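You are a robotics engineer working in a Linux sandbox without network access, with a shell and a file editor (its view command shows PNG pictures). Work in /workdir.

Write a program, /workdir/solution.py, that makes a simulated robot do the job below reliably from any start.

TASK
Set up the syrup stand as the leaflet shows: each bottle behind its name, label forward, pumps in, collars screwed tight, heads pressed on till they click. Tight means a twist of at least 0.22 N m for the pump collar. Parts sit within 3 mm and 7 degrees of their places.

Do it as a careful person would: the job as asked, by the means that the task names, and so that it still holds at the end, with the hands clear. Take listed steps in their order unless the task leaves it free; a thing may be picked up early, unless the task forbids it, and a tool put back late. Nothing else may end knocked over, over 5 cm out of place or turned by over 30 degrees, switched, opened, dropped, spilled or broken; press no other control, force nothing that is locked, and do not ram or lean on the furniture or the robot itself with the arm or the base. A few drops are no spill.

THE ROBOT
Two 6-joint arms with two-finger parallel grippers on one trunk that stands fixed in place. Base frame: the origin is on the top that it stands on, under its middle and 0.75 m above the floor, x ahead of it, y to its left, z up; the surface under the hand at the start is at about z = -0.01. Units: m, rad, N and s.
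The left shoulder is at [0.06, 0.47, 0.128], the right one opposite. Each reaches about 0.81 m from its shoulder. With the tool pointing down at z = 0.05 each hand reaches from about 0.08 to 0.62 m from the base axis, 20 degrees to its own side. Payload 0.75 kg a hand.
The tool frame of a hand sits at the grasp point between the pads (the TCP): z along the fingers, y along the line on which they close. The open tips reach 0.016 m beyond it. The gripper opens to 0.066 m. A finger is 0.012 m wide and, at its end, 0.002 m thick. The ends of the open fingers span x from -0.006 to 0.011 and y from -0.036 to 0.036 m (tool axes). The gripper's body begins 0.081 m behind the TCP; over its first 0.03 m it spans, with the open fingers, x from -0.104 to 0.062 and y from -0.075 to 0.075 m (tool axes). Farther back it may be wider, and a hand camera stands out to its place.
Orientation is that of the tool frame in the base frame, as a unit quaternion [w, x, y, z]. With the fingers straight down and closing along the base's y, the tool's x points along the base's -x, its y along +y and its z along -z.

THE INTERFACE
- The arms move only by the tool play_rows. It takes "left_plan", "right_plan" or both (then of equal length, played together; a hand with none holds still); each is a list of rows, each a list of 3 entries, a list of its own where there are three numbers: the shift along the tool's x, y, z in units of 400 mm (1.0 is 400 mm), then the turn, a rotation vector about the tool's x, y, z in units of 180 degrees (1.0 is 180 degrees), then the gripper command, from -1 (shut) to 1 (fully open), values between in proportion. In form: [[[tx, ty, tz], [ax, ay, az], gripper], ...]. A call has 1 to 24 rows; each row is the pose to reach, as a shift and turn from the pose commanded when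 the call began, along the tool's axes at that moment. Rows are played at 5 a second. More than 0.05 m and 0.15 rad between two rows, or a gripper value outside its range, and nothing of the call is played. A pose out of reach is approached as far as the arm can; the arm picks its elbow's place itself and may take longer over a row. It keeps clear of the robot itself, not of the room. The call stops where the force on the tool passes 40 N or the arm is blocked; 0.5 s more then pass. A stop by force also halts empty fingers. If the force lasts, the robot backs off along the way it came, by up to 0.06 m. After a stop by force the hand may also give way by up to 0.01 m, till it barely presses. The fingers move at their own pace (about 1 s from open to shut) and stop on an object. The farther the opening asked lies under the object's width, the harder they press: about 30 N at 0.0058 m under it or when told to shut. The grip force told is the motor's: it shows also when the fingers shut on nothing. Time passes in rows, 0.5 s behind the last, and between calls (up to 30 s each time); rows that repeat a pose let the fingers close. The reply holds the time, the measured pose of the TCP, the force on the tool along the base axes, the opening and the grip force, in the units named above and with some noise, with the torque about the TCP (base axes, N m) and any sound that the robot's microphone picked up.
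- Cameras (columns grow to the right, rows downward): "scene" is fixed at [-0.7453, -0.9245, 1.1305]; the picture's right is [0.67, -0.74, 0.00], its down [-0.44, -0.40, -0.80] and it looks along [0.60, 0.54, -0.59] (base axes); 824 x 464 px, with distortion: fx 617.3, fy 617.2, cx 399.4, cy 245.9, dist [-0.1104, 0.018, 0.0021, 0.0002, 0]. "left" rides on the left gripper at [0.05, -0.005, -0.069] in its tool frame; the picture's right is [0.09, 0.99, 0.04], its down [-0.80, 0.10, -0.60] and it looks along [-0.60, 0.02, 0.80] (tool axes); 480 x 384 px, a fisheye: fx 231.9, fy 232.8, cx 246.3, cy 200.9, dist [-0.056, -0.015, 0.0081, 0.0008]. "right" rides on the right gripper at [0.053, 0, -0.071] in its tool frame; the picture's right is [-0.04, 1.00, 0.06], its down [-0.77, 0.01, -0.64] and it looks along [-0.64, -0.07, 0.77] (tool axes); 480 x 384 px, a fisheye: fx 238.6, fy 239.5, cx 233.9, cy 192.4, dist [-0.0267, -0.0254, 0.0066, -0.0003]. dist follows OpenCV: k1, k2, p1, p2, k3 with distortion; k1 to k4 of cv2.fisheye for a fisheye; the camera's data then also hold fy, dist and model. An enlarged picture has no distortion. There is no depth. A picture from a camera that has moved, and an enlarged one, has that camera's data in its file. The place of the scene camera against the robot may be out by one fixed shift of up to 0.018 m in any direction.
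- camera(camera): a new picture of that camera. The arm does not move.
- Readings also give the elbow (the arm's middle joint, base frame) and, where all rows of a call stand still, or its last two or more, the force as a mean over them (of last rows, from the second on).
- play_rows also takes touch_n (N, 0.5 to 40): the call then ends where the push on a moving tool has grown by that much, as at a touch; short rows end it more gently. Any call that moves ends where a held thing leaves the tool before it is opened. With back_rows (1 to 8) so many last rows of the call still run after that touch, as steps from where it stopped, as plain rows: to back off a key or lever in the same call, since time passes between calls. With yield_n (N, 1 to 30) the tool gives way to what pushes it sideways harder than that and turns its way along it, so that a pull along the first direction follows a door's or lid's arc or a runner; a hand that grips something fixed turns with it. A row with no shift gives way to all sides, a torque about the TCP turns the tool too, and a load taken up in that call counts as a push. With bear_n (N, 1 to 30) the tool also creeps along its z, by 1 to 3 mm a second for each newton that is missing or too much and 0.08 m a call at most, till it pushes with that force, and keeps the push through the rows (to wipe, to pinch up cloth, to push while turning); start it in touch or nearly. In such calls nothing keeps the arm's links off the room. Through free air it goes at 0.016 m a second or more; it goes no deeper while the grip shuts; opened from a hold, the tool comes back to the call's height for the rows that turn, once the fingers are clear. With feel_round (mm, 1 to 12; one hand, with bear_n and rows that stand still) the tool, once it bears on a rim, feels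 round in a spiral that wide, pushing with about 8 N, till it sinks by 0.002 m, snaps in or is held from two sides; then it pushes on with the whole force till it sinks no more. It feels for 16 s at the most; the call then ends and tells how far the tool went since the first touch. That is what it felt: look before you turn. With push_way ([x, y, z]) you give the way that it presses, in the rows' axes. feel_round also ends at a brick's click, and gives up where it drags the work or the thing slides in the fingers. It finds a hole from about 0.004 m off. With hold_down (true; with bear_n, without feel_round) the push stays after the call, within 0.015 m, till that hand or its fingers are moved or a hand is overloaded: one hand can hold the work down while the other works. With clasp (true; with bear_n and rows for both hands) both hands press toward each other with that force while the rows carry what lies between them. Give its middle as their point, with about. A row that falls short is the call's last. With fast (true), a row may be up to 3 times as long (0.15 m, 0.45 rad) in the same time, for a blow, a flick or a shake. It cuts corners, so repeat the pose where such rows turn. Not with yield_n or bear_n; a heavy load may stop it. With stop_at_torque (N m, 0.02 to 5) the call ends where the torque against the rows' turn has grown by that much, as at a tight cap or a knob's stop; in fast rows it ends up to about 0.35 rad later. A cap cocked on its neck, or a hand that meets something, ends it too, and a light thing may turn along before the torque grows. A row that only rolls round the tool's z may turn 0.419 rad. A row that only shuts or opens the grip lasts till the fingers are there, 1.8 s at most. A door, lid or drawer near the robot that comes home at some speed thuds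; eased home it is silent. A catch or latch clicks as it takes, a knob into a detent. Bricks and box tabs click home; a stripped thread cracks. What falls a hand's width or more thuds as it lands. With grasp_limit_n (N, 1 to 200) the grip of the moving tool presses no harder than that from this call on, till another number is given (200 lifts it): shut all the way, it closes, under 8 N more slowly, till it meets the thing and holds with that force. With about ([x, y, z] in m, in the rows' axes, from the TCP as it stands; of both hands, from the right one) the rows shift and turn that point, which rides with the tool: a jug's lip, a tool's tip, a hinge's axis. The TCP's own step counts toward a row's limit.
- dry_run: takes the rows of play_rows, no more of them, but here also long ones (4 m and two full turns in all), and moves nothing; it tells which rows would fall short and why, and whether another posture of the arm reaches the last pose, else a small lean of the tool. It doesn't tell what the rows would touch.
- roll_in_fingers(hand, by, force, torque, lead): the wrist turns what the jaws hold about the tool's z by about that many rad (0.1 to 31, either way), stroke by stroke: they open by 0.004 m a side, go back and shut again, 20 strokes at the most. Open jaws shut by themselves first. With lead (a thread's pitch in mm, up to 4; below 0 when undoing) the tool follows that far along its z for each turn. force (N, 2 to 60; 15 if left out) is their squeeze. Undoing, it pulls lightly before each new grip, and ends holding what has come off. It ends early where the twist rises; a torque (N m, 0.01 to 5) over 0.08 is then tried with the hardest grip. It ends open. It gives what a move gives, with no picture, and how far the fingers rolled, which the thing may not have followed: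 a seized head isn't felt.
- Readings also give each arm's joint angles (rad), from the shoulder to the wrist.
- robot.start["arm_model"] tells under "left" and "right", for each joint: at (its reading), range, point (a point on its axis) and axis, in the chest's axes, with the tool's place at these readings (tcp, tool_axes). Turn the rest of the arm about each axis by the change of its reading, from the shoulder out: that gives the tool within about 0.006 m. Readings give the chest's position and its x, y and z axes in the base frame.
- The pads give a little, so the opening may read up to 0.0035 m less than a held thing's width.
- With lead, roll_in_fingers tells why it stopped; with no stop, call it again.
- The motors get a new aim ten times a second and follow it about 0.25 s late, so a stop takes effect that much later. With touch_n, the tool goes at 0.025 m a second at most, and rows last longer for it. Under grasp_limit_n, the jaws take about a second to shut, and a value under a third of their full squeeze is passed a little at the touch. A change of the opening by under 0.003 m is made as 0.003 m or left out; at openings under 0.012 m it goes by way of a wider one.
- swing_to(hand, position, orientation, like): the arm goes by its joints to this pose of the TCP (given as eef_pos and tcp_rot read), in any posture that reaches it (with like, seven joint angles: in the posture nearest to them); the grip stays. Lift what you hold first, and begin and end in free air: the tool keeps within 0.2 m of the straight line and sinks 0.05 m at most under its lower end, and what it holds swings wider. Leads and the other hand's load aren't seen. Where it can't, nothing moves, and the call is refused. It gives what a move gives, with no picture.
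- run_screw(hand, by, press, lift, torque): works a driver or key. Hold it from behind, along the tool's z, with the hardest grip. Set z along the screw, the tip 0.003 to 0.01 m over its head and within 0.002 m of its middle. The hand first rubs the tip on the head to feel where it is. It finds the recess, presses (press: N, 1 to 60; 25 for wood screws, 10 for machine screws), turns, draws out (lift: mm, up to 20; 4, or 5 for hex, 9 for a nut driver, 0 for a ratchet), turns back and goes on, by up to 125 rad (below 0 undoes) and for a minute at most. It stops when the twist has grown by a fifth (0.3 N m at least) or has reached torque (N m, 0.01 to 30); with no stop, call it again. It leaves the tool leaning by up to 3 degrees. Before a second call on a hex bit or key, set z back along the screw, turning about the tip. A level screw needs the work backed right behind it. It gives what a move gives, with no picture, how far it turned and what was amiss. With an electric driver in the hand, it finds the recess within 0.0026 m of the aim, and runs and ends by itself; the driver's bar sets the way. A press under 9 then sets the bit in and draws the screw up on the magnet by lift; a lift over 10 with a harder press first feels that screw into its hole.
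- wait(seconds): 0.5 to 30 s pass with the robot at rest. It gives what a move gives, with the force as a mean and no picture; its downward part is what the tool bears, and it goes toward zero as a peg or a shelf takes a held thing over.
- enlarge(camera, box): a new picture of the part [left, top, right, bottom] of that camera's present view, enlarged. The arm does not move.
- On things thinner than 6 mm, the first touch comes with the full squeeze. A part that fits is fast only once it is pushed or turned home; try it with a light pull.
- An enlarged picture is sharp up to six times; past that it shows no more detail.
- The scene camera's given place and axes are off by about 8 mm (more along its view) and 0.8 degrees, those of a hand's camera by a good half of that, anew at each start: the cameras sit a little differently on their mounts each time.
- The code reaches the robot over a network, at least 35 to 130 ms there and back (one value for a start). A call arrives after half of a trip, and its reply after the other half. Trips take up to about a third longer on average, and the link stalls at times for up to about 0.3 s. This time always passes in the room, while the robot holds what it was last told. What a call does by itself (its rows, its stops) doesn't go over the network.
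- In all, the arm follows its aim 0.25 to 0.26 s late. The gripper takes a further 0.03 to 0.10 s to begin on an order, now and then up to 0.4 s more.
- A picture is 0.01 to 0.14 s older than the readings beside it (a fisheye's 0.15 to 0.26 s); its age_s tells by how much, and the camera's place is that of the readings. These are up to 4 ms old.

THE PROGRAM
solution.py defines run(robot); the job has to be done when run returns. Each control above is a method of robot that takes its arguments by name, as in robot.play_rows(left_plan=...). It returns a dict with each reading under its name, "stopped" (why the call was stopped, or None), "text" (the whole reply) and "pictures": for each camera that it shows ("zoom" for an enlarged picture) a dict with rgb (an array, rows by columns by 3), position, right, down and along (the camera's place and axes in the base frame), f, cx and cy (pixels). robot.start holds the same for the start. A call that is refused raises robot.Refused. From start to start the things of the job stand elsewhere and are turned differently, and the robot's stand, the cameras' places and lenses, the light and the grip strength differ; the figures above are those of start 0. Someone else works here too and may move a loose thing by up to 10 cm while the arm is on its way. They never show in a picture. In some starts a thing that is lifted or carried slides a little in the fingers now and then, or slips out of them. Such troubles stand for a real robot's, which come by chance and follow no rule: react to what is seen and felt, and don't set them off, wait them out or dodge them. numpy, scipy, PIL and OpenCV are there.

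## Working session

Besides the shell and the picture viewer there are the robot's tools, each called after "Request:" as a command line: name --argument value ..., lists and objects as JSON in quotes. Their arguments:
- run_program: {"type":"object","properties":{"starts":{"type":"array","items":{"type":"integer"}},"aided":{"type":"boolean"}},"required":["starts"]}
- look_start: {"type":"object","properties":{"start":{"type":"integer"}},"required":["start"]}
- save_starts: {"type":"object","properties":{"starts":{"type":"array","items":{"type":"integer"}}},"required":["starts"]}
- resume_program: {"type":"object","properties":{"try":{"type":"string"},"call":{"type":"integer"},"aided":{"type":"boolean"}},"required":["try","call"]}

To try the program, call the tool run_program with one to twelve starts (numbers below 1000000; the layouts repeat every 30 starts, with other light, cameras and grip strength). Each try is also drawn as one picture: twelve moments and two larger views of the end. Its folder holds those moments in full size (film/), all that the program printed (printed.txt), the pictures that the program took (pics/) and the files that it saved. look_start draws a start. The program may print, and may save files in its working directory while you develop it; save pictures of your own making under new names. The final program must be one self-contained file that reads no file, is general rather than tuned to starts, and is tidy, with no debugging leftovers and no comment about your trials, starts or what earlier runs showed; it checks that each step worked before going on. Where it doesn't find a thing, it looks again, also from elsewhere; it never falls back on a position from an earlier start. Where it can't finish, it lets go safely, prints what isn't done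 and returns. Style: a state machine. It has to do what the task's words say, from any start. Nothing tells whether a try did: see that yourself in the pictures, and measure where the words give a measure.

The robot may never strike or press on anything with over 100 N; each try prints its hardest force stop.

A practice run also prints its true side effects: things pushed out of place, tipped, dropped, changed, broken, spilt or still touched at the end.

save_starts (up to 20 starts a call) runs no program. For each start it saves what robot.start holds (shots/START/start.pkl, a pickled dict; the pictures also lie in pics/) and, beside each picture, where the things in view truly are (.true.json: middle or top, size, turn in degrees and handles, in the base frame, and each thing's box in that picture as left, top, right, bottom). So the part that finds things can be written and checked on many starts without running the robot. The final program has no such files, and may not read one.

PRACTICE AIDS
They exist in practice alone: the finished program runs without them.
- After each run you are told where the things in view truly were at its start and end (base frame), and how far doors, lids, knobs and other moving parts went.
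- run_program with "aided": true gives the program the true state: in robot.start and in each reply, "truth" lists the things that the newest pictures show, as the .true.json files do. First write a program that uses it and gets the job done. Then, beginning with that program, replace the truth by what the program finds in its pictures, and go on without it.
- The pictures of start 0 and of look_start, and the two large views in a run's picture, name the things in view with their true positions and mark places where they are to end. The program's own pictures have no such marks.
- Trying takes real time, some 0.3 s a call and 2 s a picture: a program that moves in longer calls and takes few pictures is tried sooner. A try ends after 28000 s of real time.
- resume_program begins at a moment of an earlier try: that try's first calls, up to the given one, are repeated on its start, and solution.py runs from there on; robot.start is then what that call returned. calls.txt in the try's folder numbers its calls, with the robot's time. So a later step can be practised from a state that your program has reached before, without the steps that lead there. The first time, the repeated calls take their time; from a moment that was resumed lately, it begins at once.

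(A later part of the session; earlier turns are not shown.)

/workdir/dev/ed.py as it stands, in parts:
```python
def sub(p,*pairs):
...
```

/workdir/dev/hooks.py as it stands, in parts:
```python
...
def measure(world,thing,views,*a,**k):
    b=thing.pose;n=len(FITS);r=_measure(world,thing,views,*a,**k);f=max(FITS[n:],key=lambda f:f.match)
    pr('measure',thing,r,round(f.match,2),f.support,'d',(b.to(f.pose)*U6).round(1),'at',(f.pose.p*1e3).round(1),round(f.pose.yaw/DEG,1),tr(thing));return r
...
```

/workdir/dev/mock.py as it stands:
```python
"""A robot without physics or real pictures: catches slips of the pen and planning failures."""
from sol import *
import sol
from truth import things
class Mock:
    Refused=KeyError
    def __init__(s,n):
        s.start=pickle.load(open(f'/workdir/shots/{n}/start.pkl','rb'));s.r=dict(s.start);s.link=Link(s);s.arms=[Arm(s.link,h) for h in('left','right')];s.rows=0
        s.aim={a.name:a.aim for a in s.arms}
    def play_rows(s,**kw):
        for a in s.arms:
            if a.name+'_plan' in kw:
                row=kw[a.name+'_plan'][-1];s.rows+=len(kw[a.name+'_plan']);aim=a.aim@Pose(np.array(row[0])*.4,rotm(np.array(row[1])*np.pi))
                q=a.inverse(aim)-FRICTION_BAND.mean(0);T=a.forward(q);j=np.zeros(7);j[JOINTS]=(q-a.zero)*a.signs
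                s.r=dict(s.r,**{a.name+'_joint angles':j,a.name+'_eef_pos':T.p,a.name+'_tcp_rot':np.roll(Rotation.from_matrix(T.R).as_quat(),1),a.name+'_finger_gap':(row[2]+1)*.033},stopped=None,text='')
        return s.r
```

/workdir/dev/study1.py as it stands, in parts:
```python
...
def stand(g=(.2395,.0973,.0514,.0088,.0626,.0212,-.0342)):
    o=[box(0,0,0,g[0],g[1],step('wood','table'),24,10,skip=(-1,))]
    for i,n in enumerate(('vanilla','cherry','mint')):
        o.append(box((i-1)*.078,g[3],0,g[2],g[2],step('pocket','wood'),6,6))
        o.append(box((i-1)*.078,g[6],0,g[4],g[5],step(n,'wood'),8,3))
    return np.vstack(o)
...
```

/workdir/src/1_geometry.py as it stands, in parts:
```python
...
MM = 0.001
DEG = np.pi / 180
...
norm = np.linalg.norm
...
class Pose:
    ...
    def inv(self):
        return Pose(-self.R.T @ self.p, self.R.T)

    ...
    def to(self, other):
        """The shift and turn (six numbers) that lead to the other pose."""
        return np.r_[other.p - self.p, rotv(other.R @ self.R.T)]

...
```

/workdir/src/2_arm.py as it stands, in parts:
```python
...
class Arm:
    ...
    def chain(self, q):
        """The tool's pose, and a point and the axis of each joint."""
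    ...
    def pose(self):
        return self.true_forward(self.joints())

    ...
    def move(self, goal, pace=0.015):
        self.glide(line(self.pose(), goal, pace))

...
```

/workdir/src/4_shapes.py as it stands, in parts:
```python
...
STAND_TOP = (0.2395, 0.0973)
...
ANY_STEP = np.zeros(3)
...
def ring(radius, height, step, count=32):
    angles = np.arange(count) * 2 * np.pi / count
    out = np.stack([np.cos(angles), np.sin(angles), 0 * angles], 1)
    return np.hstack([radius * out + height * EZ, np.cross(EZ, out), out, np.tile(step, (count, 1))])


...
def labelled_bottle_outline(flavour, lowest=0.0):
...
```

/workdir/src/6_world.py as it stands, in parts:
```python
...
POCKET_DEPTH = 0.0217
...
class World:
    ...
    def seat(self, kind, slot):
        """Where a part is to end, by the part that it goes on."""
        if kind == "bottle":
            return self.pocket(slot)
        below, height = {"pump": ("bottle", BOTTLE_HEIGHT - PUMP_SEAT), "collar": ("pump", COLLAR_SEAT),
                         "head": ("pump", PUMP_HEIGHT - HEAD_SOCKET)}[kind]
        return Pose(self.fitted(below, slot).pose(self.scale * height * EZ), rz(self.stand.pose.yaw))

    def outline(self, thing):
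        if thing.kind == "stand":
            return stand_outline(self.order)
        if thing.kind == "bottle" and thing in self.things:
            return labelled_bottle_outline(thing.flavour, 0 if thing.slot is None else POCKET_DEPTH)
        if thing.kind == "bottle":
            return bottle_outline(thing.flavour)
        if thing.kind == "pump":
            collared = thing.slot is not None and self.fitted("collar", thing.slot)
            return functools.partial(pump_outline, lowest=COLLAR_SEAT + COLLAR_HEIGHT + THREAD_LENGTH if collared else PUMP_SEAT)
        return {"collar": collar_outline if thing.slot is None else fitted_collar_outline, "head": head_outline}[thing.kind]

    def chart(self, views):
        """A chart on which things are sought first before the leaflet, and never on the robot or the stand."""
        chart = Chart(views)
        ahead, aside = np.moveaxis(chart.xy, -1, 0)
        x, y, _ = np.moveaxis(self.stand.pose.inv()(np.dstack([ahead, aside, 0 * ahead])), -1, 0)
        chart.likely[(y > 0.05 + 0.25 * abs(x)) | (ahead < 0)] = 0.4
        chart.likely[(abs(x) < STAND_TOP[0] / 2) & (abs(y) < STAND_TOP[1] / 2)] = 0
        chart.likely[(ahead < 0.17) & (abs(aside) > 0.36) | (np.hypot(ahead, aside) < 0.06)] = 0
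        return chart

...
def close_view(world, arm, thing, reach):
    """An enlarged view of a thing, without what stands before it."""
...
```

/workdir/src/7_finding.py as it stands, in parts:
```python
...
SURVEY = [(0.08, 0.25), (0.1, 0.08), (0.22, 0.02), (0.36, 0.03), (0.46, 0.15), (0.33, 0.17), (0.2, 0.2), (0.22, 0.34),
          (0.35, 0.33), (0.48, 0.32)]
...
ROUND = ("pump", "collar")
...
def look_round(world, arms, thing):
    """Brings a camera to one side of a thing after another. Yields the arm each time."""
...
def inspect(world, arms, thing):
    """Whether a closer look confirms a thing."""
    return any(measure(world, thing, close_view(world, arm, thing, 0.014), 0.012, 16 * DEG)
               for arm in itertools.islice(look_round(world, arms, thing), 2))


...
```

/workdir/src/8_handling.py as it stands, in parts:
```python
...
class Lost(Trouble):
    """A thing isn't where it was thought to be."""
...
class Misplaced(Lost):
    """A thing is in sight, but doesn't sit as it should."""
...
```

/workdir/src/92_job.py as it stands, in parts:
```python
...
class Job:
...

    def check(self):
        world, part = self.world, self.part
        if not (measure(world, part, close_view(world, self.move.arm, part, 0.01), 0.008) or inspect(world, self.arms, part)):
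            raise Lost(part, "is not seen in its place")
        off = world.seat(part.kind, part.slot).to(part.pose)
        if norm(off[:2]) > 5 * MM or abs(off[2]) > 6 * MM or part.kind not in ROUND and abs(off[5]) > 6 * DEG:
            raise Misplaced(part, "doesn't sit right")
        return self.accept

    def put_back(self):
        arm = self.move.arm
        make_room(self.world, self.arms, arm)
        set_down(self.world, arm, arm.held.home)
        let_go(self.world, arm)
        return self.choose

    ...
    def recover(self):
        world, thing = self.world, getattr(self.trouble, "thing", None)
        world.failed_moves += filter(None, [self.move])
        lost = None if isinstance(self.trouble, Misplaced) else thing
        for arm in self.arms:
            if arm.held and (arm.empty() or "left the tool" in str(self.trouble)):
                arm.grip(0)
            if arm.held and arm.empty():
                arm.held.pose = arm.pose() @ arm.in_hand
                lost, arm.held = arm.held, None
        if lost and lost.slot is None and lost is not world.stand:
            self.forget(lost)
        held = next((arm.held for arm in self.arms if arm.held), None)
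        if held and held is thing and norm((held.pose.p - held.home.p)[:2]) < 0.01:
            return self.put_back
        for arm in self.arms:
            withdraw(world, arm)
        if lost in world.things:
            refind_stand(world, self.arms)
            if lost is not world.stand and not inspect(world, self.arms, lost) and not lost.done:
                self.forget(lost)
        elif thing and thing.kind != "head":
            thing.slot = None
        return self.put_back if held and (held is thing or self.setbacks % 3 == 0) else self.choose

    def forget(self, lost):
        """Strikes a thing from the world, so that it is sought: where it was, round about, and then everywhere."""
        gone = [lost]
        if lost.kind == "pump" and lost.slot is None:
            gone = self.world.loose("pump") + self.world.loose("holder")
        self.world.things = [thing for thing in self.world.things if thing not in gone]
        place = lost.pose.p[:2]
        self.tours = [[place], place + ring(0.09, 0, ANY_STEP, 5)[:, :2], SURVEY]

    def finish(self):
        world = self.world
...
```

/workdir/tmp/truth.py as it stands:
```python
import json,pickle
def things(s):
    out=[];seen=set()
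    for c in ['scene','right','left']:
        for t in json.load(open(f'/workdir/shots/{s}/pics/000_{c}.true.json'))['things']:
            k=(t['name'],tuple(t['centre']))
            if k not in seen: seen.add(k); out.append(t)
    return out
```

```bash
cd /workdir && cat src/91_screwing.py; cat dev/hooks.py; cat mk; cat tmp/t3.py; cat dev/ed.py
```

```text
# ------------------------------------------------------------------ screwing

STROKE_STEP = 7.5
# Twists as the wrist reads them, with its own friction: the collar has met its seat; it is tight, with a margin.
SEATED_TWIST, TIGHT_TWIST = 0.12, 0.36


def gauge_collar(world, arm, slot):
    """Measures a collar on its pump. Gives how much higher it stands than when it is tight."""
    pump, collar, scale = world.fitted("pump", slot), world.fitted("collar", slot), world.scale
    view = close_view(world, arm, pump, 0.012)
    if not measure(world, pump, view, 0.008, tilt=DEG):
        raise Lost(pump, "is not where it was")
    heights = np.arange(PUMP_SEAT, PUMP_STEP, 0.25 * MM)
    near_side = COLLAR_HOLE * level(heading(pump.pose.inv()(view.camera.p))) + heights[:, None] * EZ
    _, green, blue = np.log(sample(view.rgb, view.pixels(pump.pose(scale * near_side))) + 8).T
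    fading = -gaussian_filter1d(green - blue, 3, order=1)
    if fading.max() < 0.04:
        raise Lost(collar, "is not on the pump")
    foot = heights[fading.argmax()] - COLLAR_HEIGHT
    collar.pose = Fit(fitted_collar_outline, scale, [view], Pose(pump.pose(scale * foot * EZ)),
                      [MM, MM, 0.1 * MM, 1e-4, 1e-4, 1e-4], 1.5 * MM).pose
    return scale * (foot - COLLAR_SEAT)


def plan_stroke(world, arms, collar):
    """An arm, and its holds along the longest turn that it can give a collar, with the tool as upright as may be."""
    planner, strokes = GripPlanner(world, arms, collar, collar.slot), []
    for pitch, arm in itertools.product((0, 8, 16, 24, 32, -8), arms):
        holds, last = [], np.zeros(6)
        for azimuth in np.arange(360, -360, -STROKE_STEP):
            hold = planner.hold(azimuth, pitch)
            tool = Pose(collar.pose.p) @ hold
            q, free = arm.inverse(tool), planner.merit(planner.at_target[arm], tool, 0.02) > 0.1
            holds = (holds if abs(q - last).max() < 0.5 else []) + [hold] if free else []
            strokes.append((min(len(holds), 44) - abs(pitch) / 2, arm, holds))
            last = q
    _, arm, holds = max(strokes, key=lambda stroke: stroke[0])
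    if len(holds) < 6:
        raise Trouble("no arm can turn the collar")
    return arm, holds


def twist(arm):
    """The torque about the upright, by the last joint alone, which has the least friction."""
    axis = arm.forward(arm.joints()).R[:, 2]
    return arm.reading("ft_torque") @ axis / axis[2]


def run_collar_down(world, arm, axis, holds):
    """One stroke with the collar in the fingers. Whether it has met its seat."""
    sinking = world.scale * THREAD_LEAD * STROKE_STEP / 360
    poses = [axis.raised(-number * sinking) @ hold for number, hold in enumerate(holds)]
    stopped = arm.follow(poses[1:], push=2.0, learn=0, stop_at_torque=SEATED_TWIST)
    if stopped and "torque" in stopped:
        return True
    arm.insist(stopped)
    return twist(arm) > SEATED_TWIST


def tighten(arm, axis):
    """Turns a seated collar on in small steps, then its bottle back to the middle of its play. Whether it got tight."""
    hold = axis.inv() @ arm.pose()
    for turned in axis.turned(-np.arange(1, 25) * 1.5 * DEG):
        if arm.ease(turned @ hold) < 0:
            break
        arm.insist(arm.follow([turned @ hold], learn=0))
        if twist(arm) > TIGHT_TWIST:
            arm.insist(arm.follow([pose @ hold for pose in turned.turned(np.array([1.5, 3, 4.5]) * DEG)], learn=0))
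            return True
    return False


def screw_collar(world, arms, slot):
    """Turns a collar down stroke by stroke till it is tight."""
    collar = world.fitted("collar", slot)
    arm, holds = plan_stroke(world, arms, collar)
    make_room(world, arms, arm)
    arm.opening = open_gap(world, collar)
    approach(world, arm, Pose(collar.pose.p).raised(0.02) @ holds[0])
    if gauge_collar(world, arm, slot) > THREAD_LENGTH + 5 * MM:
        raise Misplaced(collar, "stands too high")
    for _ in range(4 + int(4 * 360 / STROKE_STEP / len(holds))):
        axis = Pose(collar.pose.p)
        arm.move(axis @ holds[0], 0.008)
        arm.settle(axis @ holds[0], PINCH, 0.7 * MM, 3)
        arm.grip(0)
        if not grasps(world, arm, collar):
            raise Trouble("the fingers don't close on the collar")
        tight = run_collar_down(world, arm, axis, holds) and tighten(arm, axis)
        arm.grip(open_gap(world, collar))
        reached = min(range(len(holds)), key=lambda number: norm(arm.readings_for(axis @ holds[number]) - arm.joints()))
        arm.insist(arm.follow([axis @ hold for hold in holds[reached::-1] + holds[:1]]))
        if gauge_collar(world, arm, slot) < 2 * MM and tight:
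            return arm.move(arm.pose().raised(0.02), 0.008)
        if tight:
            break
    raise Trouble("the collar doesn't run down its thread")

import pickle, time
LOG=[]
_OUT=open('out.txt','w')
np.set_printoptions(precision=2,suppress=True,linewidth=200)
def pr(*a): print(f'[{len(LOG)-1}]',*a,file=_OUT,flush=True)
def _strip(r):
    r=dict(r); r['pictures']={k:{a:b for a,b in v.items() if a!='rgb'} for k,v in r['pictures'].items()}; return r
_init,_call=Link.__init__,Link.call
def _i(self,robot): _init(self,robot); LOG.append(('start',{},_strip(robot.start)))
def _c(self,control,**kw):
    r=_call(self,control,**kw); LOG.append((control,kw,_strip(r)))
    extra=[l for l in r['text'].split('\n') if not l.startswith(('left_','right_','time_s','chest','right joints','left joints','taken','stops so far')) and 'times; it has' not in l]
    if extra or r['stopped']: pr('  TEXT',control,[e[:100] for e in extra])
    return r
Link.__init__,Link.call=_i,_c
def savelog(): pickle.dump(LOG,open('log.pkl','wb'))
U6=np.repeat([1e3,1/DEG],3)
def truth(word,near=None):
    for l in LOG[:-6:-1]:
        T=[t for t in l[2].get('truth') or [] if word in t['name']]
        if T: return min(T,key=lambda t:0 if near is None else norm(np.subtract(t['centre'],near)))
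def tr(thing):
    t=truth({'pump':'syrup pump','bottle':thing.flavour}.get(thing.kind,thing.kind),thing.pose.p)
    return (t['centre'],t['yaw'],t.get('tilt'),t.get('foot_top_z')) if t else ''
FITS=[]
_fit=Fit.__init__
def _f(self,*a,**k): _fit(self,*a,**k); FITS.append(self)
Fit.__init__=_f
_measure=measure
def measure(world,thing,views,*a,**k):
    b=thing.pose;n=len(FITS);r=_measure(world,thing,views,*a,**k);f=max(FITS[n:],key=lambda f:f.match)
    pr('measure',thing,r,round(f.match,2),f.support,'d',(b.to(f.pose)*U6).round(1),'at',(f.pose.p*1e3).round(1),round(f.pose.yaw/DEG,1),tr(thing));return r
_ch=check_hold
def check_hold(world,arm,*a,**k):
    b=arm.in_hand;t=arm.held;n=len(FITS)
    try: r=_ch(world,arm,*a,**k)
    except Trouble: pr('hold FAILED',t,arm.gap(),max([f.match for f in FITS[n:]]+[0]),tr(t));raise
    h=world.scale*HANDLES[t.kind].height*EZ;P=arm.pose()@arm.in_hand
    pr('hold',t,round(FITS[n].match,2),round(max(f.match for f in FITS[n:]),2),'d',np.r_[(arm.in_hand(h)-b(h))*1e3,b.to(arm.in_hand)[3:]/DEG].round(1),'gap',arm.gap(),arm.reading('grasp_force'),'at',(P.p*1e3).round(1),round(P.yaw/DEG,1),round(P.tilt/DEG,1),tr(t));return r
_nudge=Arm.nudge
VERB=[0]
def _n(self,goal,point,rise,**k):
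    _nudge(self,goal,point,rise,**k)
    if VERB[0]: pr('  n',round(rise*1e3,1),k.get('push',0),'off',(self.off(goal,point)*U6).round(1),'z',round(self.pose()(point)[2]*1e3,1),'F',self.reading('contact_force').round().astype(int))
Arm.nudge=_n
_lc=label_contrasts
def label_contrasts(*a):
    r=_lc(*a);pr('label',{k:round(float(v),2) for k,v in r.items()});return r
DRIVES=[]
_drive=Arm.drive
def _d(self,path,push=0.,learn=.5,**k):
    last,ways=self.joints(),np.zeros(6)
    for q in path: ways=np.clip(ways+(q-last)/.0012,-1,1);last=q
    r=_drive(self,path,push,learn,**k);q=self.joints()
    DRIVES.append(dict(n=len(LOG)-1,h=self.name,rows=len(path),ways=ways,want=last,q=q,aim=self.inverse(self.aim),held=self.held and self.held.kind,push=push,learn=learn,J=self.jacobian(q,self.forward(q).p),miss=self.forward(q).to(self.forward(last))))
    return r
Arm.drive=_d
def savelog(): pickle.dump(LOG,open('log.pkl','wb'));pickle.dump(DRIVES,open('drives.pkl','wb'))

_P=lambda P:None if P is None else (P.p,P.R)
_Q=lambda P:None if P is None else Pose(*P)
CHECK={};BASE=[0];RESUME=None;STOP=[None]
def checkpoint(job,name):
    world,arms=job.world,job.arms;n=len(LOG)-1+BASE[0];m=job.move;ix=lambda t:world.things.index(t) if t in world.things else None
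    CHECK[n]=dict(name=name,scale=world.scale,order=world.order,things=[(t.kind,_P(t.pose),t.flavour,t.slot,t.done) for t in world.things],start={k:v for k,v in LOG[0][2].items() if k!='truth'},read=_strip(job.link.readings),
      arms=[dict(errors=a.errors,bias=a.bias,aim=_P(a.aim),opening=a.opening,held=ix(a.held),in_hand=_P(a.in_hand)) for a in arms],tours=list(job.tours),sounds=job.link.sounds,part=ix(job.part),
      move=m and (m.merit,arms.index(m.arm),ix(m.thing),_P(m.hold),_P(m.target),m.slot))
    return n
def restore(robot):
    BASE[0],c=RESUME
    st=dict(c['start']);st['pictures']={k:dict(v,rgb=np.zeros((384,480,3),np.uint8)) for k,v in st['pictures'].items()}
    class R:
        start=st
        def __getattr__(s,k): return getattr(robot,k)
    job=Job(R());world=job.world;job.link.readings=robot.start if 'time_s' in robot.start else c['read']
    world.scale,world.order,job.calibrated,job.tours,job.link.sounds=c['scale'],c['order'],True,c.get('tours',[]),c.get('sounds','')
    for kind,P,f,slot,*done in c['things']:
        t=Thing(kind,Pose(*P),f);t.slot=slot;t.done=done[0] if done else slot is not None;world.things.append(t)
    world.stand=world.things[0];th=lambda i:None if i is None else world.things[i]
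    for a,d in zip(job.arms,c['arms']):
        a.errors,a.bias,a.aim,a.opening,a.held,a.in_hand=d['errors'],d.get('bias',np.zeros(6)),Pose(*d['aim']),d['opening'],th(d['held']),_Q(d['in_hand'])
    m=c.get('move');job.part=th(c.get('part'))
    if m: job.move=Move(m[0],job.arms[m[1]],th(m[2]),_Q(m[3]),_Q(m[4]),m[5])
    return job,getattr(job,c.get('name','choose'))
def _state(name,f):
    def g(self):
        n=checkpoint(self,name) if self.calibrated and name not in('accept','recover','finish') and len(LOG)-1+BASE[0] not in CHECK else len(LOG)-1+BASE[0]
        m=self.move
        if name=='take': pr('TAKE',n,m.thing,m.slot,round(m.merit,2),m.arm.name,(tool_angles((m.thing.pose@m.hold).R)/DEG).round(),round(tool_angles((m.target@m.hold).R)[0]/DEG))
        elif name=='accept': pr('ACCEPT',self.part,self.part.slot,(self.world.seat(self.part.kind,self.part.slot).to(self.part.pose)*U6).round(1),tr(self.part))
        elif name!='choose': pr(name.upper(),n,self.trouble if name=='recover' else '',round(time.process_time()),self.link.readings['time_s'])
        if name=='recover': print(n,str(self.trouble)[:90])
        if STOP[0] and STOP[0](self,name): return None
        return f(self)
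    return g
for _n_ in 'calibrate choose search take place screw press check accept recover finish'.split(): setattr(Job,_n_,_state(_n_,getattr(Job,_n_)))
def _wrap(name,show):
    f=globals()[name]
    def g(*a,**k):
        r=f(*a,**k);pr(' ',name,*show(r,*a,**k));return r
    globals()[name]=g
_wrap('gauge_collar',lambda r,w,arm,slot:(round(r*1e3,1),tr(w.fitted('collar',slot))))
_wrap('plan_stroke',lambda r,*a:(r[0].name,len(r[1]),(tool_angles(r[1][0].R)/DEG).round()))
_wrap('twist',lambda r,arm:(round(r,2),arm.gap()))
_wrap('press',lambda r,arm,goal,point,most:(arm.link.clicked(),(arm.off(goal,point)*U6).round(1),[round(l[2][arm.name+'_contact_force'][2]) for l in LOG[-5:] if 'time_s' in l[2]]))
_lower=Arm.lower
def _l(self,goal,point,*a,**k):
    n=len(LOG);r=_lower(self,goal,point,*a,**k);pr('  lower',len(LOG)-n,'left',round(r*1e3,1),(self.off(goal,point)*U6).round(1),self.reading('contact_force').round(),tr(self.held) if self.held else '');return r
Arm.lower=_l
def run(robot):
    try:
        if RESUME:
            job,first=restore(robot);job.calibrate=first
            job.run()
        else: Job(robot).run()
    finally:
        savelog();pickle.dump(CHECK,open('check.pkl','wb'))
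#!/bin/bash
# ./mk [dev files...]
cd /workdir; cat src/[0-9]*.py "$@" > solution.py; python3 -m py_compile solution.py && wc -l solution.py
import sys,time; sys.path.insert(0,'dev')
from mock import *
D=pickle.load(open('dev/layouts.pkl','rb'))
def mkworld(n):
    w=World();T=D[n];s=[t for t in T if t['name']=='syrup stand']
    if not s: return
    s=s[0];w.stand=Thing('stand',Pose(np.r_[s['centre'][:2],s['foot_top_z'][1]],rz(s['yaw']*DEG)));w.things=[w.stand];w.order=FLAVOURS;tb=w.table
    for t in T:
        P=Pose(np.r_[t['centre'][:2],tb],rz(t['yaw']*DEG));m=t['name']
        if 'bottle' in m: w.things.append(Thing('bottle',P,m.split()[0]))
        if m=='syrup pump': w.things.append(Thing('pump',P.raised(.011)))
        if m=='pump collar': w.things.append(Thing('collar',P))
        if m=='pump holder': w.things.append(Thing('holder',P))
        if m=='pump head': w.things.append(Thing('head',P@Pose([0,.0145,0])))
    return w
if __name__=='__main__':
  for n in range(30):
    w=mkworld(n)
    if not w: continue
    m=Mock(n);o=[];t0=time.time()
    for kind,h in(('bottle',0),('pump',.013),('collar',.104),('head',.149)):
        o.append('|')
        for slot in (2,1,0) if kind=='bottle' else (0,1,2):
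            tg=w.pocket(slot).raised(h);C=[t for t in w.loose(kind) if t.flavour in(None,FLAVOURS[slot])];r=''
            G=[GripPlanner(w,m.arms,t,slot) for t in C];M=[x for x in(g.best(g.thing.pose,tg,g.handle.rise_to) for g in G) if x]
            if not M and kind!='pump':
                x=G[0].relay(tg);r='R'
                if x: x.thing.pose=x.target;M=[G[0].best(x.target,tg,G[0].handle.rise_to)];r+=f'{x.merit:.1f}'
            if not M: o.append('FAIL');continue
            x=max(M,key=lambda x:x.merit);x.thing.pose,x.thing.slot=x.target,slot
            o.append(f"{r}{x.arm.name[0]}{tool_angles(x.hold.R)[1]/DEG:.0f}:{x.merit:.1f}")
    print(n,*o,round(time.time()-t0),flush=True)
def sub(p,*pairs):
    p='/workdir/'+p;s=open(p).read()
    for a,b in pairs:
        if isinstance(a,tuple):
            i=s.index(a[0]);j=s.index(a[1],i) if a[1] else len(s);s=s[:i]+b+s[j:]
        else:
            assert s.count(a)==1,(p,a,s.count(a));s=s.replace(a,b)
    open(p,'w').write(s)
```

```bash
cd /workdir && cat > tmp/e.py <<'EOF'
import sys; sys.path.insert(0,'dev')
from ed import sub
sub('src/6_world.py',
('''    def outline(self, thing):
''','''    def over_stand(self, points):
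        return (abs(self.stand.pose.inv()(points)[..., :2]) < np.divide(STAND_TOP, 2)).all(-1)

    def outline(self, thing):
'''),
('''            return labelled_bottle_outline(thing.flavour, 0 if thing.slot is None else POCKET_DEPTH)
''','''            sunk = self.over_stand(thing.pose.p) * (self.stand.pose.p[2] - thing.pose.p[2])
            return labelled_bottle_outline(thing.flavour, sunk / self.scale)
'''),
('''        x, y, _ = np.moveaxis(self.stand.pose.inv()(np.dstack([ahead, aside, 0 * ahead])), -1, 0)
''','''        points = np.dstack([ahead, aside, 0 * ahead])
        x, y, _ = np.moveaxis(self.stand.pose.inv()(points), -1, 0)
'''),
('''        chart.likely[(abs(x) < STAND_TOP[0] / 2) & (abs(y) < STAND_TOP[1] / 2)] = 0
''','''        chart.likely[self.over_stand(points)] = 0
'''))
sub('src/92_job.py',
(('    def check(self):','    def put_back(self):'),'''    def check(self):
        world, part, expected = self.world, self.part, self.part.pose
        trouble = Lost(part, "is not seen in its place")
        for arm in itertools.chain([self.move.arm], itertools.islice(look_round(world, self.arms, part), 2)):
            part.pose = expected
            if measure(world, part, close_view(world, arm, part, 0.01), 0.008):
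                off = world.seat(part.kind, part.slot).to(part.pose)
                if norm(off[:2]) < 5 * MM and abs(off[2]) < 6 * MM and (part.kind in ROUND or abs(off[5]) < 6 * DEG):
                    return self.accept
                trouble = Misplaced(part, "doesn't sit right")
        raise trouble

'''),
('''        if lost and lost.slot is None and lost is not world.stand:
            self.forget(lost)
''','''        unfitted = lost and lost.slot is None and lost is not world.stand
        gone = self.forget(lost) if unfitted else []
'''),
('''        if lost in world.things:
''','''        if unfitted:
            lost.pose = lost.home
            if inspect(world, self.arms, lost):
                world.things += gone
        elif lost:
'''),
('''        self.tours = [[place], place + ring(0.09, 0, ANY_STEP, 5)[:, :2], SURVEY]
''','''        self.tours = [[place], place + ring(0.09, 0, ANY_STEP, 5)[:, :2], SURVEY]
        return gone
'''))
EOF
python3 tmp/e.py && ./mk dev/hooks.py && grep -h -B6 -A6 "left the" runs/03[12]*/out.txt | cut -c1-220 | head -60; nproc
```

```text
2179 solution.py
[298] hold vanilla bottle 0.83 0.87 d [ 0.3  0.1  2.   0.   0.  -0. ] gap 0.0493 25.8 at [381.6 310.9  20.6] 134.9 0.4 ([0.381, 0.312, 0.078], 135.0, 1, [0.02, 0.137])
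[306]   lower 8 left 10.1 [ -1.6   1.  -10.1   0.6   1.    0.3] [-1.  1. 18.] ([0.382, 0.311, 0.049], 135.0, 0, [-0.009, 0.107])
[309] TAKE 309 vanilla bottle 0 0.74 left [-45.   5.  -0.] 97
[311] measure vanilla bottle True 0.91 79 d [-0.9  1.6  0.3  0.  -0.3 -0.3] at [382.7 310.6  -8. ] 134.4 ([0.383, 0.311, 0.049], 135.0, 0, [-0.009, 0.107])
[318] hold vanilla bottle 0.7 0.77 d [-0.2 -0.5  0.5  0.3 -0.4 -0.1] gap 0.0493 26.0 at [383.6 310.7   9.3] 134.5 0.8 ([0.383, 0.312, 0.067], 135.0, 0, [0.009, 0.126])
[318] PLACE 318  34 583.1
[319]   TEXT play_rows ['stopped in row 7 (left hand): the held thing left the tool; the commanded pose is now the measured o']
[320] RECOVER 320 the left arm was stopped: stopped in row 7 (left hand): the held thing left the tool; the commanded pose is now the measured one 34 587.0
[324] SEARCH 324  34 592.2
[328] measure vanilla bottle False 0.15 11 d [ -2.9   2.3   0.    0.    0.  -37. ] at [411.1 354.3  -8.7] -37.0 ([0.441, 0.379, 0.016], 144.0, 90, [-0.009, 0.04])
[330] measure vanilla bottle False 0.17 9 d [ 13.7   3.3  -1.6  -0.    0.1 -32.8] at [427.7 355.3 -10.3] -32.8 ([0.441, 0.379, 0.016], 144.0, 90, [-0.009, 0.04])
[333] measure vanilla bottle False 0.19 13 d [-13.3  -1.4   0.2  -0.2  -0.   13.9] at [340.7 104.6  -8.6] 13.9 ([0.441, 0.379, 0.016], 144.0, 90, [-0.009, 0.04])
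[335] measure vanilla bottle False 0.1 7 d [ -0.1 -11.6   0.    0.    0.   41.3] at [353.9  94.4  -8.7] 41.3 ([0.441, 0.379, 0.016], 144.0, 90, [-0.009, 0.04])
[337] measure vanilla bottle False 0.02 1 d [-11.9  -4.   -0.   -0.    0.  -16. ] at [266.1  52.   -8.7] -16.0 ([0.441, 0.379, 0.016], 144.0, 90, [-0.009, 0.04])
--
[139] measure pump True 0.9 131 d [ 1.2  0.6  2.1  0.3 -0.4 -0. ] at [ 353.2 -203.4    3.1] 6.0 ([0.359, -0.203, 0.073], -7.0, 0, [0.002, 0.145])
[140] measure pump True 0.86 130 d [ 0.6  0.9  2.1  0.3 -0.4 -0. ] at [ 404.1 -197.7    3.1] 6.0 ([0.41, -0.197, 0.073], -113.0, 0, [0.002, 0.145])
[140] TAKE 140 mint bottle 2 0.77 left [26. 35.  0.] 6
[143] measure mint bottle True 0.83 119 d [ 0.3 -1.1  0.4 -0.4  0.  -0.2] at [265.5 281.9  -9.7] -64.4 ([0.271, 0.281, 0.048], -64.0, 0, [-0.009, 0.105])
[150] hold mint bottle 0.79 0.79 d [-1.3 -0.   0.5  0.1 -0.  -0.1] gap 0.0484 29.2 at [265.9 282.8   8.7] -64.4 0.3 ([0.271, 0.282, 0.067], -64.0, 0, [0.009, 0.124])
[150] PLACE 150  21 277.9
[151]   TEXT play_rows ['stopped in row 6 (left hand): the held thing left the tool; the commanded pose is now the measured o']
[152] RECOVER 152 the left arm was stopped: stopped in row 6 (left hand): the held thing left the tool; the commanded pose is now the measured one 21 283.1
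[156] SEARCH 156  21 289.4
[160] measure mint bottle True 0.83 122 d [ 4.  -3.8 -1.4 -0.1 -0.2 28.1] at [262.  272.2 -11.2] 28.1 ([0.267, 0.272, 0.048], -63.0, 0, [-0.009, 0.105])
[160] label {2: 0.02}
[162] measure mint bottle True 0.83 124 d [-0.8  0.9  0.8  0.1 -0.2 -0.4] at [261.2 273.1 -10.4] 27.7 ([0.267, 0.272, 0.048], -63.0, 0, [-0.009, 0.105])
[162] label {3: 0.98}
[162] TAKE 162 mint bottle 2 0.69 left [28. 45. -0.] 6
2
```

```bash
cd /workdir && cat dev/mock.py dev/sol.py; timeout 570 python3 tmp/t3.py
```

```text
"""A robot without physics or real pictures: catches slips of the pen and planning failures."""
from sol import *
import sol
from truth import things
class Mock:
    Refused=KeyError
    def __init__(s,n):
        s.start=pickle.load(open(f'/workdir/shots/{n}/start.pkl','rb'));s.r=dict(s.start);s.link=Link(s);s.arms=[Arm(s.link,h) for h in('left','right')];s.rows=0
        s.aim={a.name:a.aim for a in s.arms}
    def play_rows(s,**kw):
        for a in s.arms:
            if a.name+'_plan' in kw:
                row=kw[a.name+'_plan'][-1];s.rows+=len(kw[a.name+'_plan']);aim=a.aim@Pose(np.array(row[0])*.4,rotm(np.array(row[1])*np.pi))
                q=a.inverse(aim)-FRICTION_BAND.mean(0);T=a.forward(q);j=np.zeros(7);j[JOINTS]=(q-a.zero)*a.signs
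                s.r=dict(s.r,**{a.name+'_joint angles':j,a.name+'_eef_pos':T.p,a.name+'_tcp_rot':np.roll(Rotation.from_matrix(T.R).as_quat(),1),a.name+'_finger_gap':(row[2]+1)*.033},stopped=None,text='')
        return s.r
import sys,glob,pickle,json,types
sys.path[:0]=['/workdir/dev','/workdir/tmp']
from off import loadrun,loadpic,bright,save,grid,mont
for _f in sorted(glob.glob('/workdir/src/[0-9]*.py')): exec(compile(open(_f).read(),_f,'exec'))
np.set_printoptions(suppress=True,linewidth=220,precision=2)
U6=np.repeat([1e3,1/DEG],3)
def fake(L):
    st=dict(L[0][2]);link=Link(types.SimpleNamespace(start=st,Refused=Exception))
    return link,{h:Arm(link,h) for h in('left','right')}
def lastlog(run): return pickle.load(open(run+'/log.pkl','rb'))
def mkview(link,A,p):
    link.readings=p['read']; return View(A[p['cam']],p)
def rectv(v,O,ex,ey,w,h,res,g=.01):
    a=np.arange(-w/2,w/2+1e-9,res);b=np.arange(h/2,-h/2-1e-9,-res)
    X=np.array(O)+a[None,:,None]*ex+b[:,None,None]*ey
    uv=v.pixels(X).astype(np.float32)
    im=bright(cv2.remap(v.rgb,uv[...,0],uv[...,1],cv2.INTER_CUBIC))
    return grid(im,w,h,res,g) if g else im
def sidev(v,O,w,h,res,g=.01):
    d=np.array(O)-v.camera.p; ex=unit(np.cross(d,EZ)); return rectv(v,O,ex,EZ,w,h,res,g)
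def calibrated(run):
    L,P=loadrun(run);link,A=fake(L);c=pickle.load(open(run+'/calib.pkl','rb'))
    for h in A: A[h].errors=c['errors'][h]
    for p in P: p['view']=mkview(link,A,p);p['gap']=p['read'][p['cam']+'_finger_gap']
    notes={}
    for l in open(run+'/out.txt'):
        if l.startswith('['): notes.setdefault(int(l[1:l.index(']')]),l[l.index(']')+2:].strip())
    for p in P: p['note']=notes.get(p['n'],'')
    return L,P,link,A,c
def draw(v,E,z=1,col=(255,0,0),im=None):
    if im is None: im=cv2.resize(bright(v.rgb),None,fx=z,fy=z,interpolation=cv2.INTER_CUBIC)
    for u in v.pixels(E[:,:3]): cv2.circle(im,tuple((((u+.5)*z-.5)*8).round().astype(int).tolist()),8,col,-1,cv2.LINE_AA,3)
    return im
def runviews(run,base=None):
    """zoom views of a (possibly resumed) run, with the notes printed after them"""
    from PIL import Image
    L=lastlog(run);C=pickle.load(open((base or run)+'/check.pkl','rb'));c=C[max(C)]
    link=Link(types.SimpleNamespace(start=c['start'],Refused=Exception));A={h:Arm(link,h) for h in('left','right')}
    for a,d in zip(A.values(),c['arms']): a.errors=d['errors']
    N=[n for n,l in enumerate(L) if l[0]=='enlarge'];F=sorted(glob.glob(run+'/pics/*zoom.png'),key=lambda f:int(f.split('/')[-1].split('_')[0]))[-len(N):]
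    notes={}
    for l in open(run+'/out.txt'):
        if l.startswith('[') and ('] measure' in l or '] hold' in l): notes.setdefault(int(l[1:l.index(']')]),l[l.index(']')+2:].strip())
    V={}
    for n,f in zip(N,F):
        link.readings=next(l[2] for l in L[n::-1] if 'time_s' in l[2])
        v=View(A[L[n][1]['camera']],dict(L[n][2]['pictures']['zoom'],rgb=np.array(Image.open(f).convert('RGB'))));v.note=notes.get(n,'');v.truth=L[n][2].get('truth');v.file=f;V[n]=v
    return V,c
0 | l45:0.5 l25:0.9 l15:1.0 | r40:0.8 r20:1.0 r20:1.0 | l10:1.0 r10:1.0 r20:0.9 | l20:0.9 r10:0.9 r10:1.0 3
1 | R1.0r25:0.9 r25:0.8 l15:1.0 | r20:0.9 r20:1.0 r20:1.0 | r10:0.9 r10:1.0 r10:1.0 | r30:0.7 r10:1.0 r30:0.3 4
2 | r5:0.6 l15:0.1 l15:1.0 | r30:0.9 r20:1.0 r20:1.0 | l10:1.0 r10:1.0 r10:0.9 | l10:1.0 r10:1.0 r10:1.0 2
3 | l45:0.5 l25:0.3 l15:1.0 | r40:0.7 r30:0.9 r20:1.0 | l20:0.9 r20:0.9 r10:1.0 | l20:0.9 r20:0.8 r10:0.9 3
4 | R1.0r15:1.0 R0.9r5:0.9 l15:1.0 | r40:0.8 r20:1.0 r20:1.0 | l20:0.9 r10:1.0 r10:1.0 | r30:0.8 r20:0.9 r10:1.0 4
5 | l45:0.5 l25:0.9 l5:0.3 | r30:0.8 r20:1.0 r20:1.0 | l10:1.0 r10:1.0 r10:1.0 | l20:0.9 r10:1.0 r10:1.0 3
6 | R1.0r15:1.0 l15:1.0 l5:0.8 | r40:0.7 r30:0.9 r20:1.0 | l10:1.0 r20:0.9 r10:1.0 | l10:1.0 r20:0.1 r10:0.5 3
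7 | l45:0.7 l25:0.9 R1.0l15:1.0 | r40:0.8 r20:1.0 r20:1.0 | l10:1.0 r10:1.0 r10:1.0 | l20:0.9 r10:1.0 r10:0.2 3
9 | l45:0.1 l25:0.3 l15:1.0 | r30:0.9 r20:1.0 r20:1.0 | l20:0.9 r20:0.9 r20:0.9 | l30:0.8 r10:1.0 r10:1.0 3
10 | R1.0r15:1.0 l25:0.9 l15:1.0 | r30:0.9 r20:1.0 r20:1.0 | l10:1.0 r10:1.0 r10:1.0 | l20:0.7 r10:1.0 r10:1.0 2
12 | r15:1.0 r5:0.9 R1.0r15:1.0 | r20:1.0 r20:1.0 r20:1.0 | r10:1.0 r10:1.0 r10:1.0 | r10:1.0 r20:0.9 r20:0.2 2
13 | l35:0.8 R0.9l15:1.0 l15:1.0 | r58:0.2 r40:0.5 r30:0.9 | l10:1.0 l10:1.0 r20:0.9 | l10:1.0 l20:0.9 R0.5r30:0.8 9
14 | r25:0.8 l45:0.5 l15:0.6 | r30:0.9 r20:1.0 r20:1.0 | r20:0.8 r10:1.0 r10:1.0 | r30:0.8 r10:1.0 r10:1.0 3
15 | l25:0.2 l5:0.5 l15:1.0 | r58:0.3 r40:0.7 r30:0.9 | l10:1.0 l20:0.9 l30:0.4 | l10:1.0 R0.3l20:0.9 r20:0.4 8
16 | r35:0.8 l15:1.0 l15:1.0 | r58:0.2 r40:0.7 r30:0.9 | l10:1.0 l20:0.9 r20:0.9 | l10:1.0 l30:0.8 r20:0.4 4
17 | R0.4r15:1.0 l25:0.9 l15:1.0 | r50:0.6 r30:0.9 r20:1.0 | l10:1.0 r20:0.9 r30:0.7 | l10:0.9 l30:0.8 r10:1.0 5
18 | r35:0.1 R1.0r15:1.0 r5:0.9 | r20:1.0 r20:1.0 r20:1.0 | r10:0.9 r20:0.8 r30:0.7 | r20:0.9 r10:1.0 r10:0.9 5
19 | R1.0r15:1.0 l25:0.5 l15:1.0 | r50:0.5 r30:0.9 r20:1.0 | l20:0.9 r20:0.9 r10:1.0 | l20:0.9 r30:0.8 r10:1.0 4
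20 | l25:0.1 l15:1.0 l15:1.0 | r30:0.9 r20:1.0 r20:1.0 | l10:1.0 r10:1.0 r10:1.0 | l10:1.0 r10:1.0 r20:0.9 2
21 | r15:0.9 l35:0.4 l15:0.2 | r30:0.9 r20:1.0 r20:1.0 | r20:0.9 r10:1.0 r30:0.2 | r30:0.8 r10:1.0 r10:1.0 4
22 | r15:1.0 R1.0r15:1.0 l15:0.9 | r30:0.9 r20:1.0 r20:1.0 | r20:0.9 r10:1.0 R1.0r10:1.0 | r20:0.9 r10:1.0 r10:1.0 4
23 | R1.0r15:1.0 R1.0r15:1.0 l15:1.0 | r30:0.9 r20:1.0 r20:1.0 | l20:0.9 r10:1.0 r10:1.0 | l30:0.8 r20:0.9 r-0:0.7 3
25 | R1.0r15:1.0 l45:0.1 l15:1.0 | r30:0.9 r20:1.0 r20:1.0 | l10:1.0 r10:1.0 r10:1.0 | r20:0.9 r10:1.0 r10:1.0 2
26 | r35:0.7 l25:0.8 l15:1.0 | r30:0.9 r20:1.0 r20:1.0 | l20:0.9 r10:1.0 r10:1.0 | l20:0.9 r10:1.0 r30:0.0 3
27 | r45:0.0 R1.0r15:1.0 l35:0.5 | r30:0.9 r20:1.0 r20:1.0 | r20:0.9 r10:1.0 r10:1.0 | r30:0.8 r10:1.0 r-0:0.7 2
28 | r35:0.7 R1.0r15:1.0 r5:0.9 | r30:0.9 r20:1.0 r20:1.0 | r20:0.9 r10:1.0 r10:1.0 | r20:0.3 r10:0.8 r30:0.6 2
29 | R1.0r15:1.0 l35:0.8 l15:1.0 | r30:0.9 r20:1.0 r20:1.0 | l20:0.9 r10:1.0 r10:1.0 | l20:0.8 r10:1.0 r10:1.0 2
```

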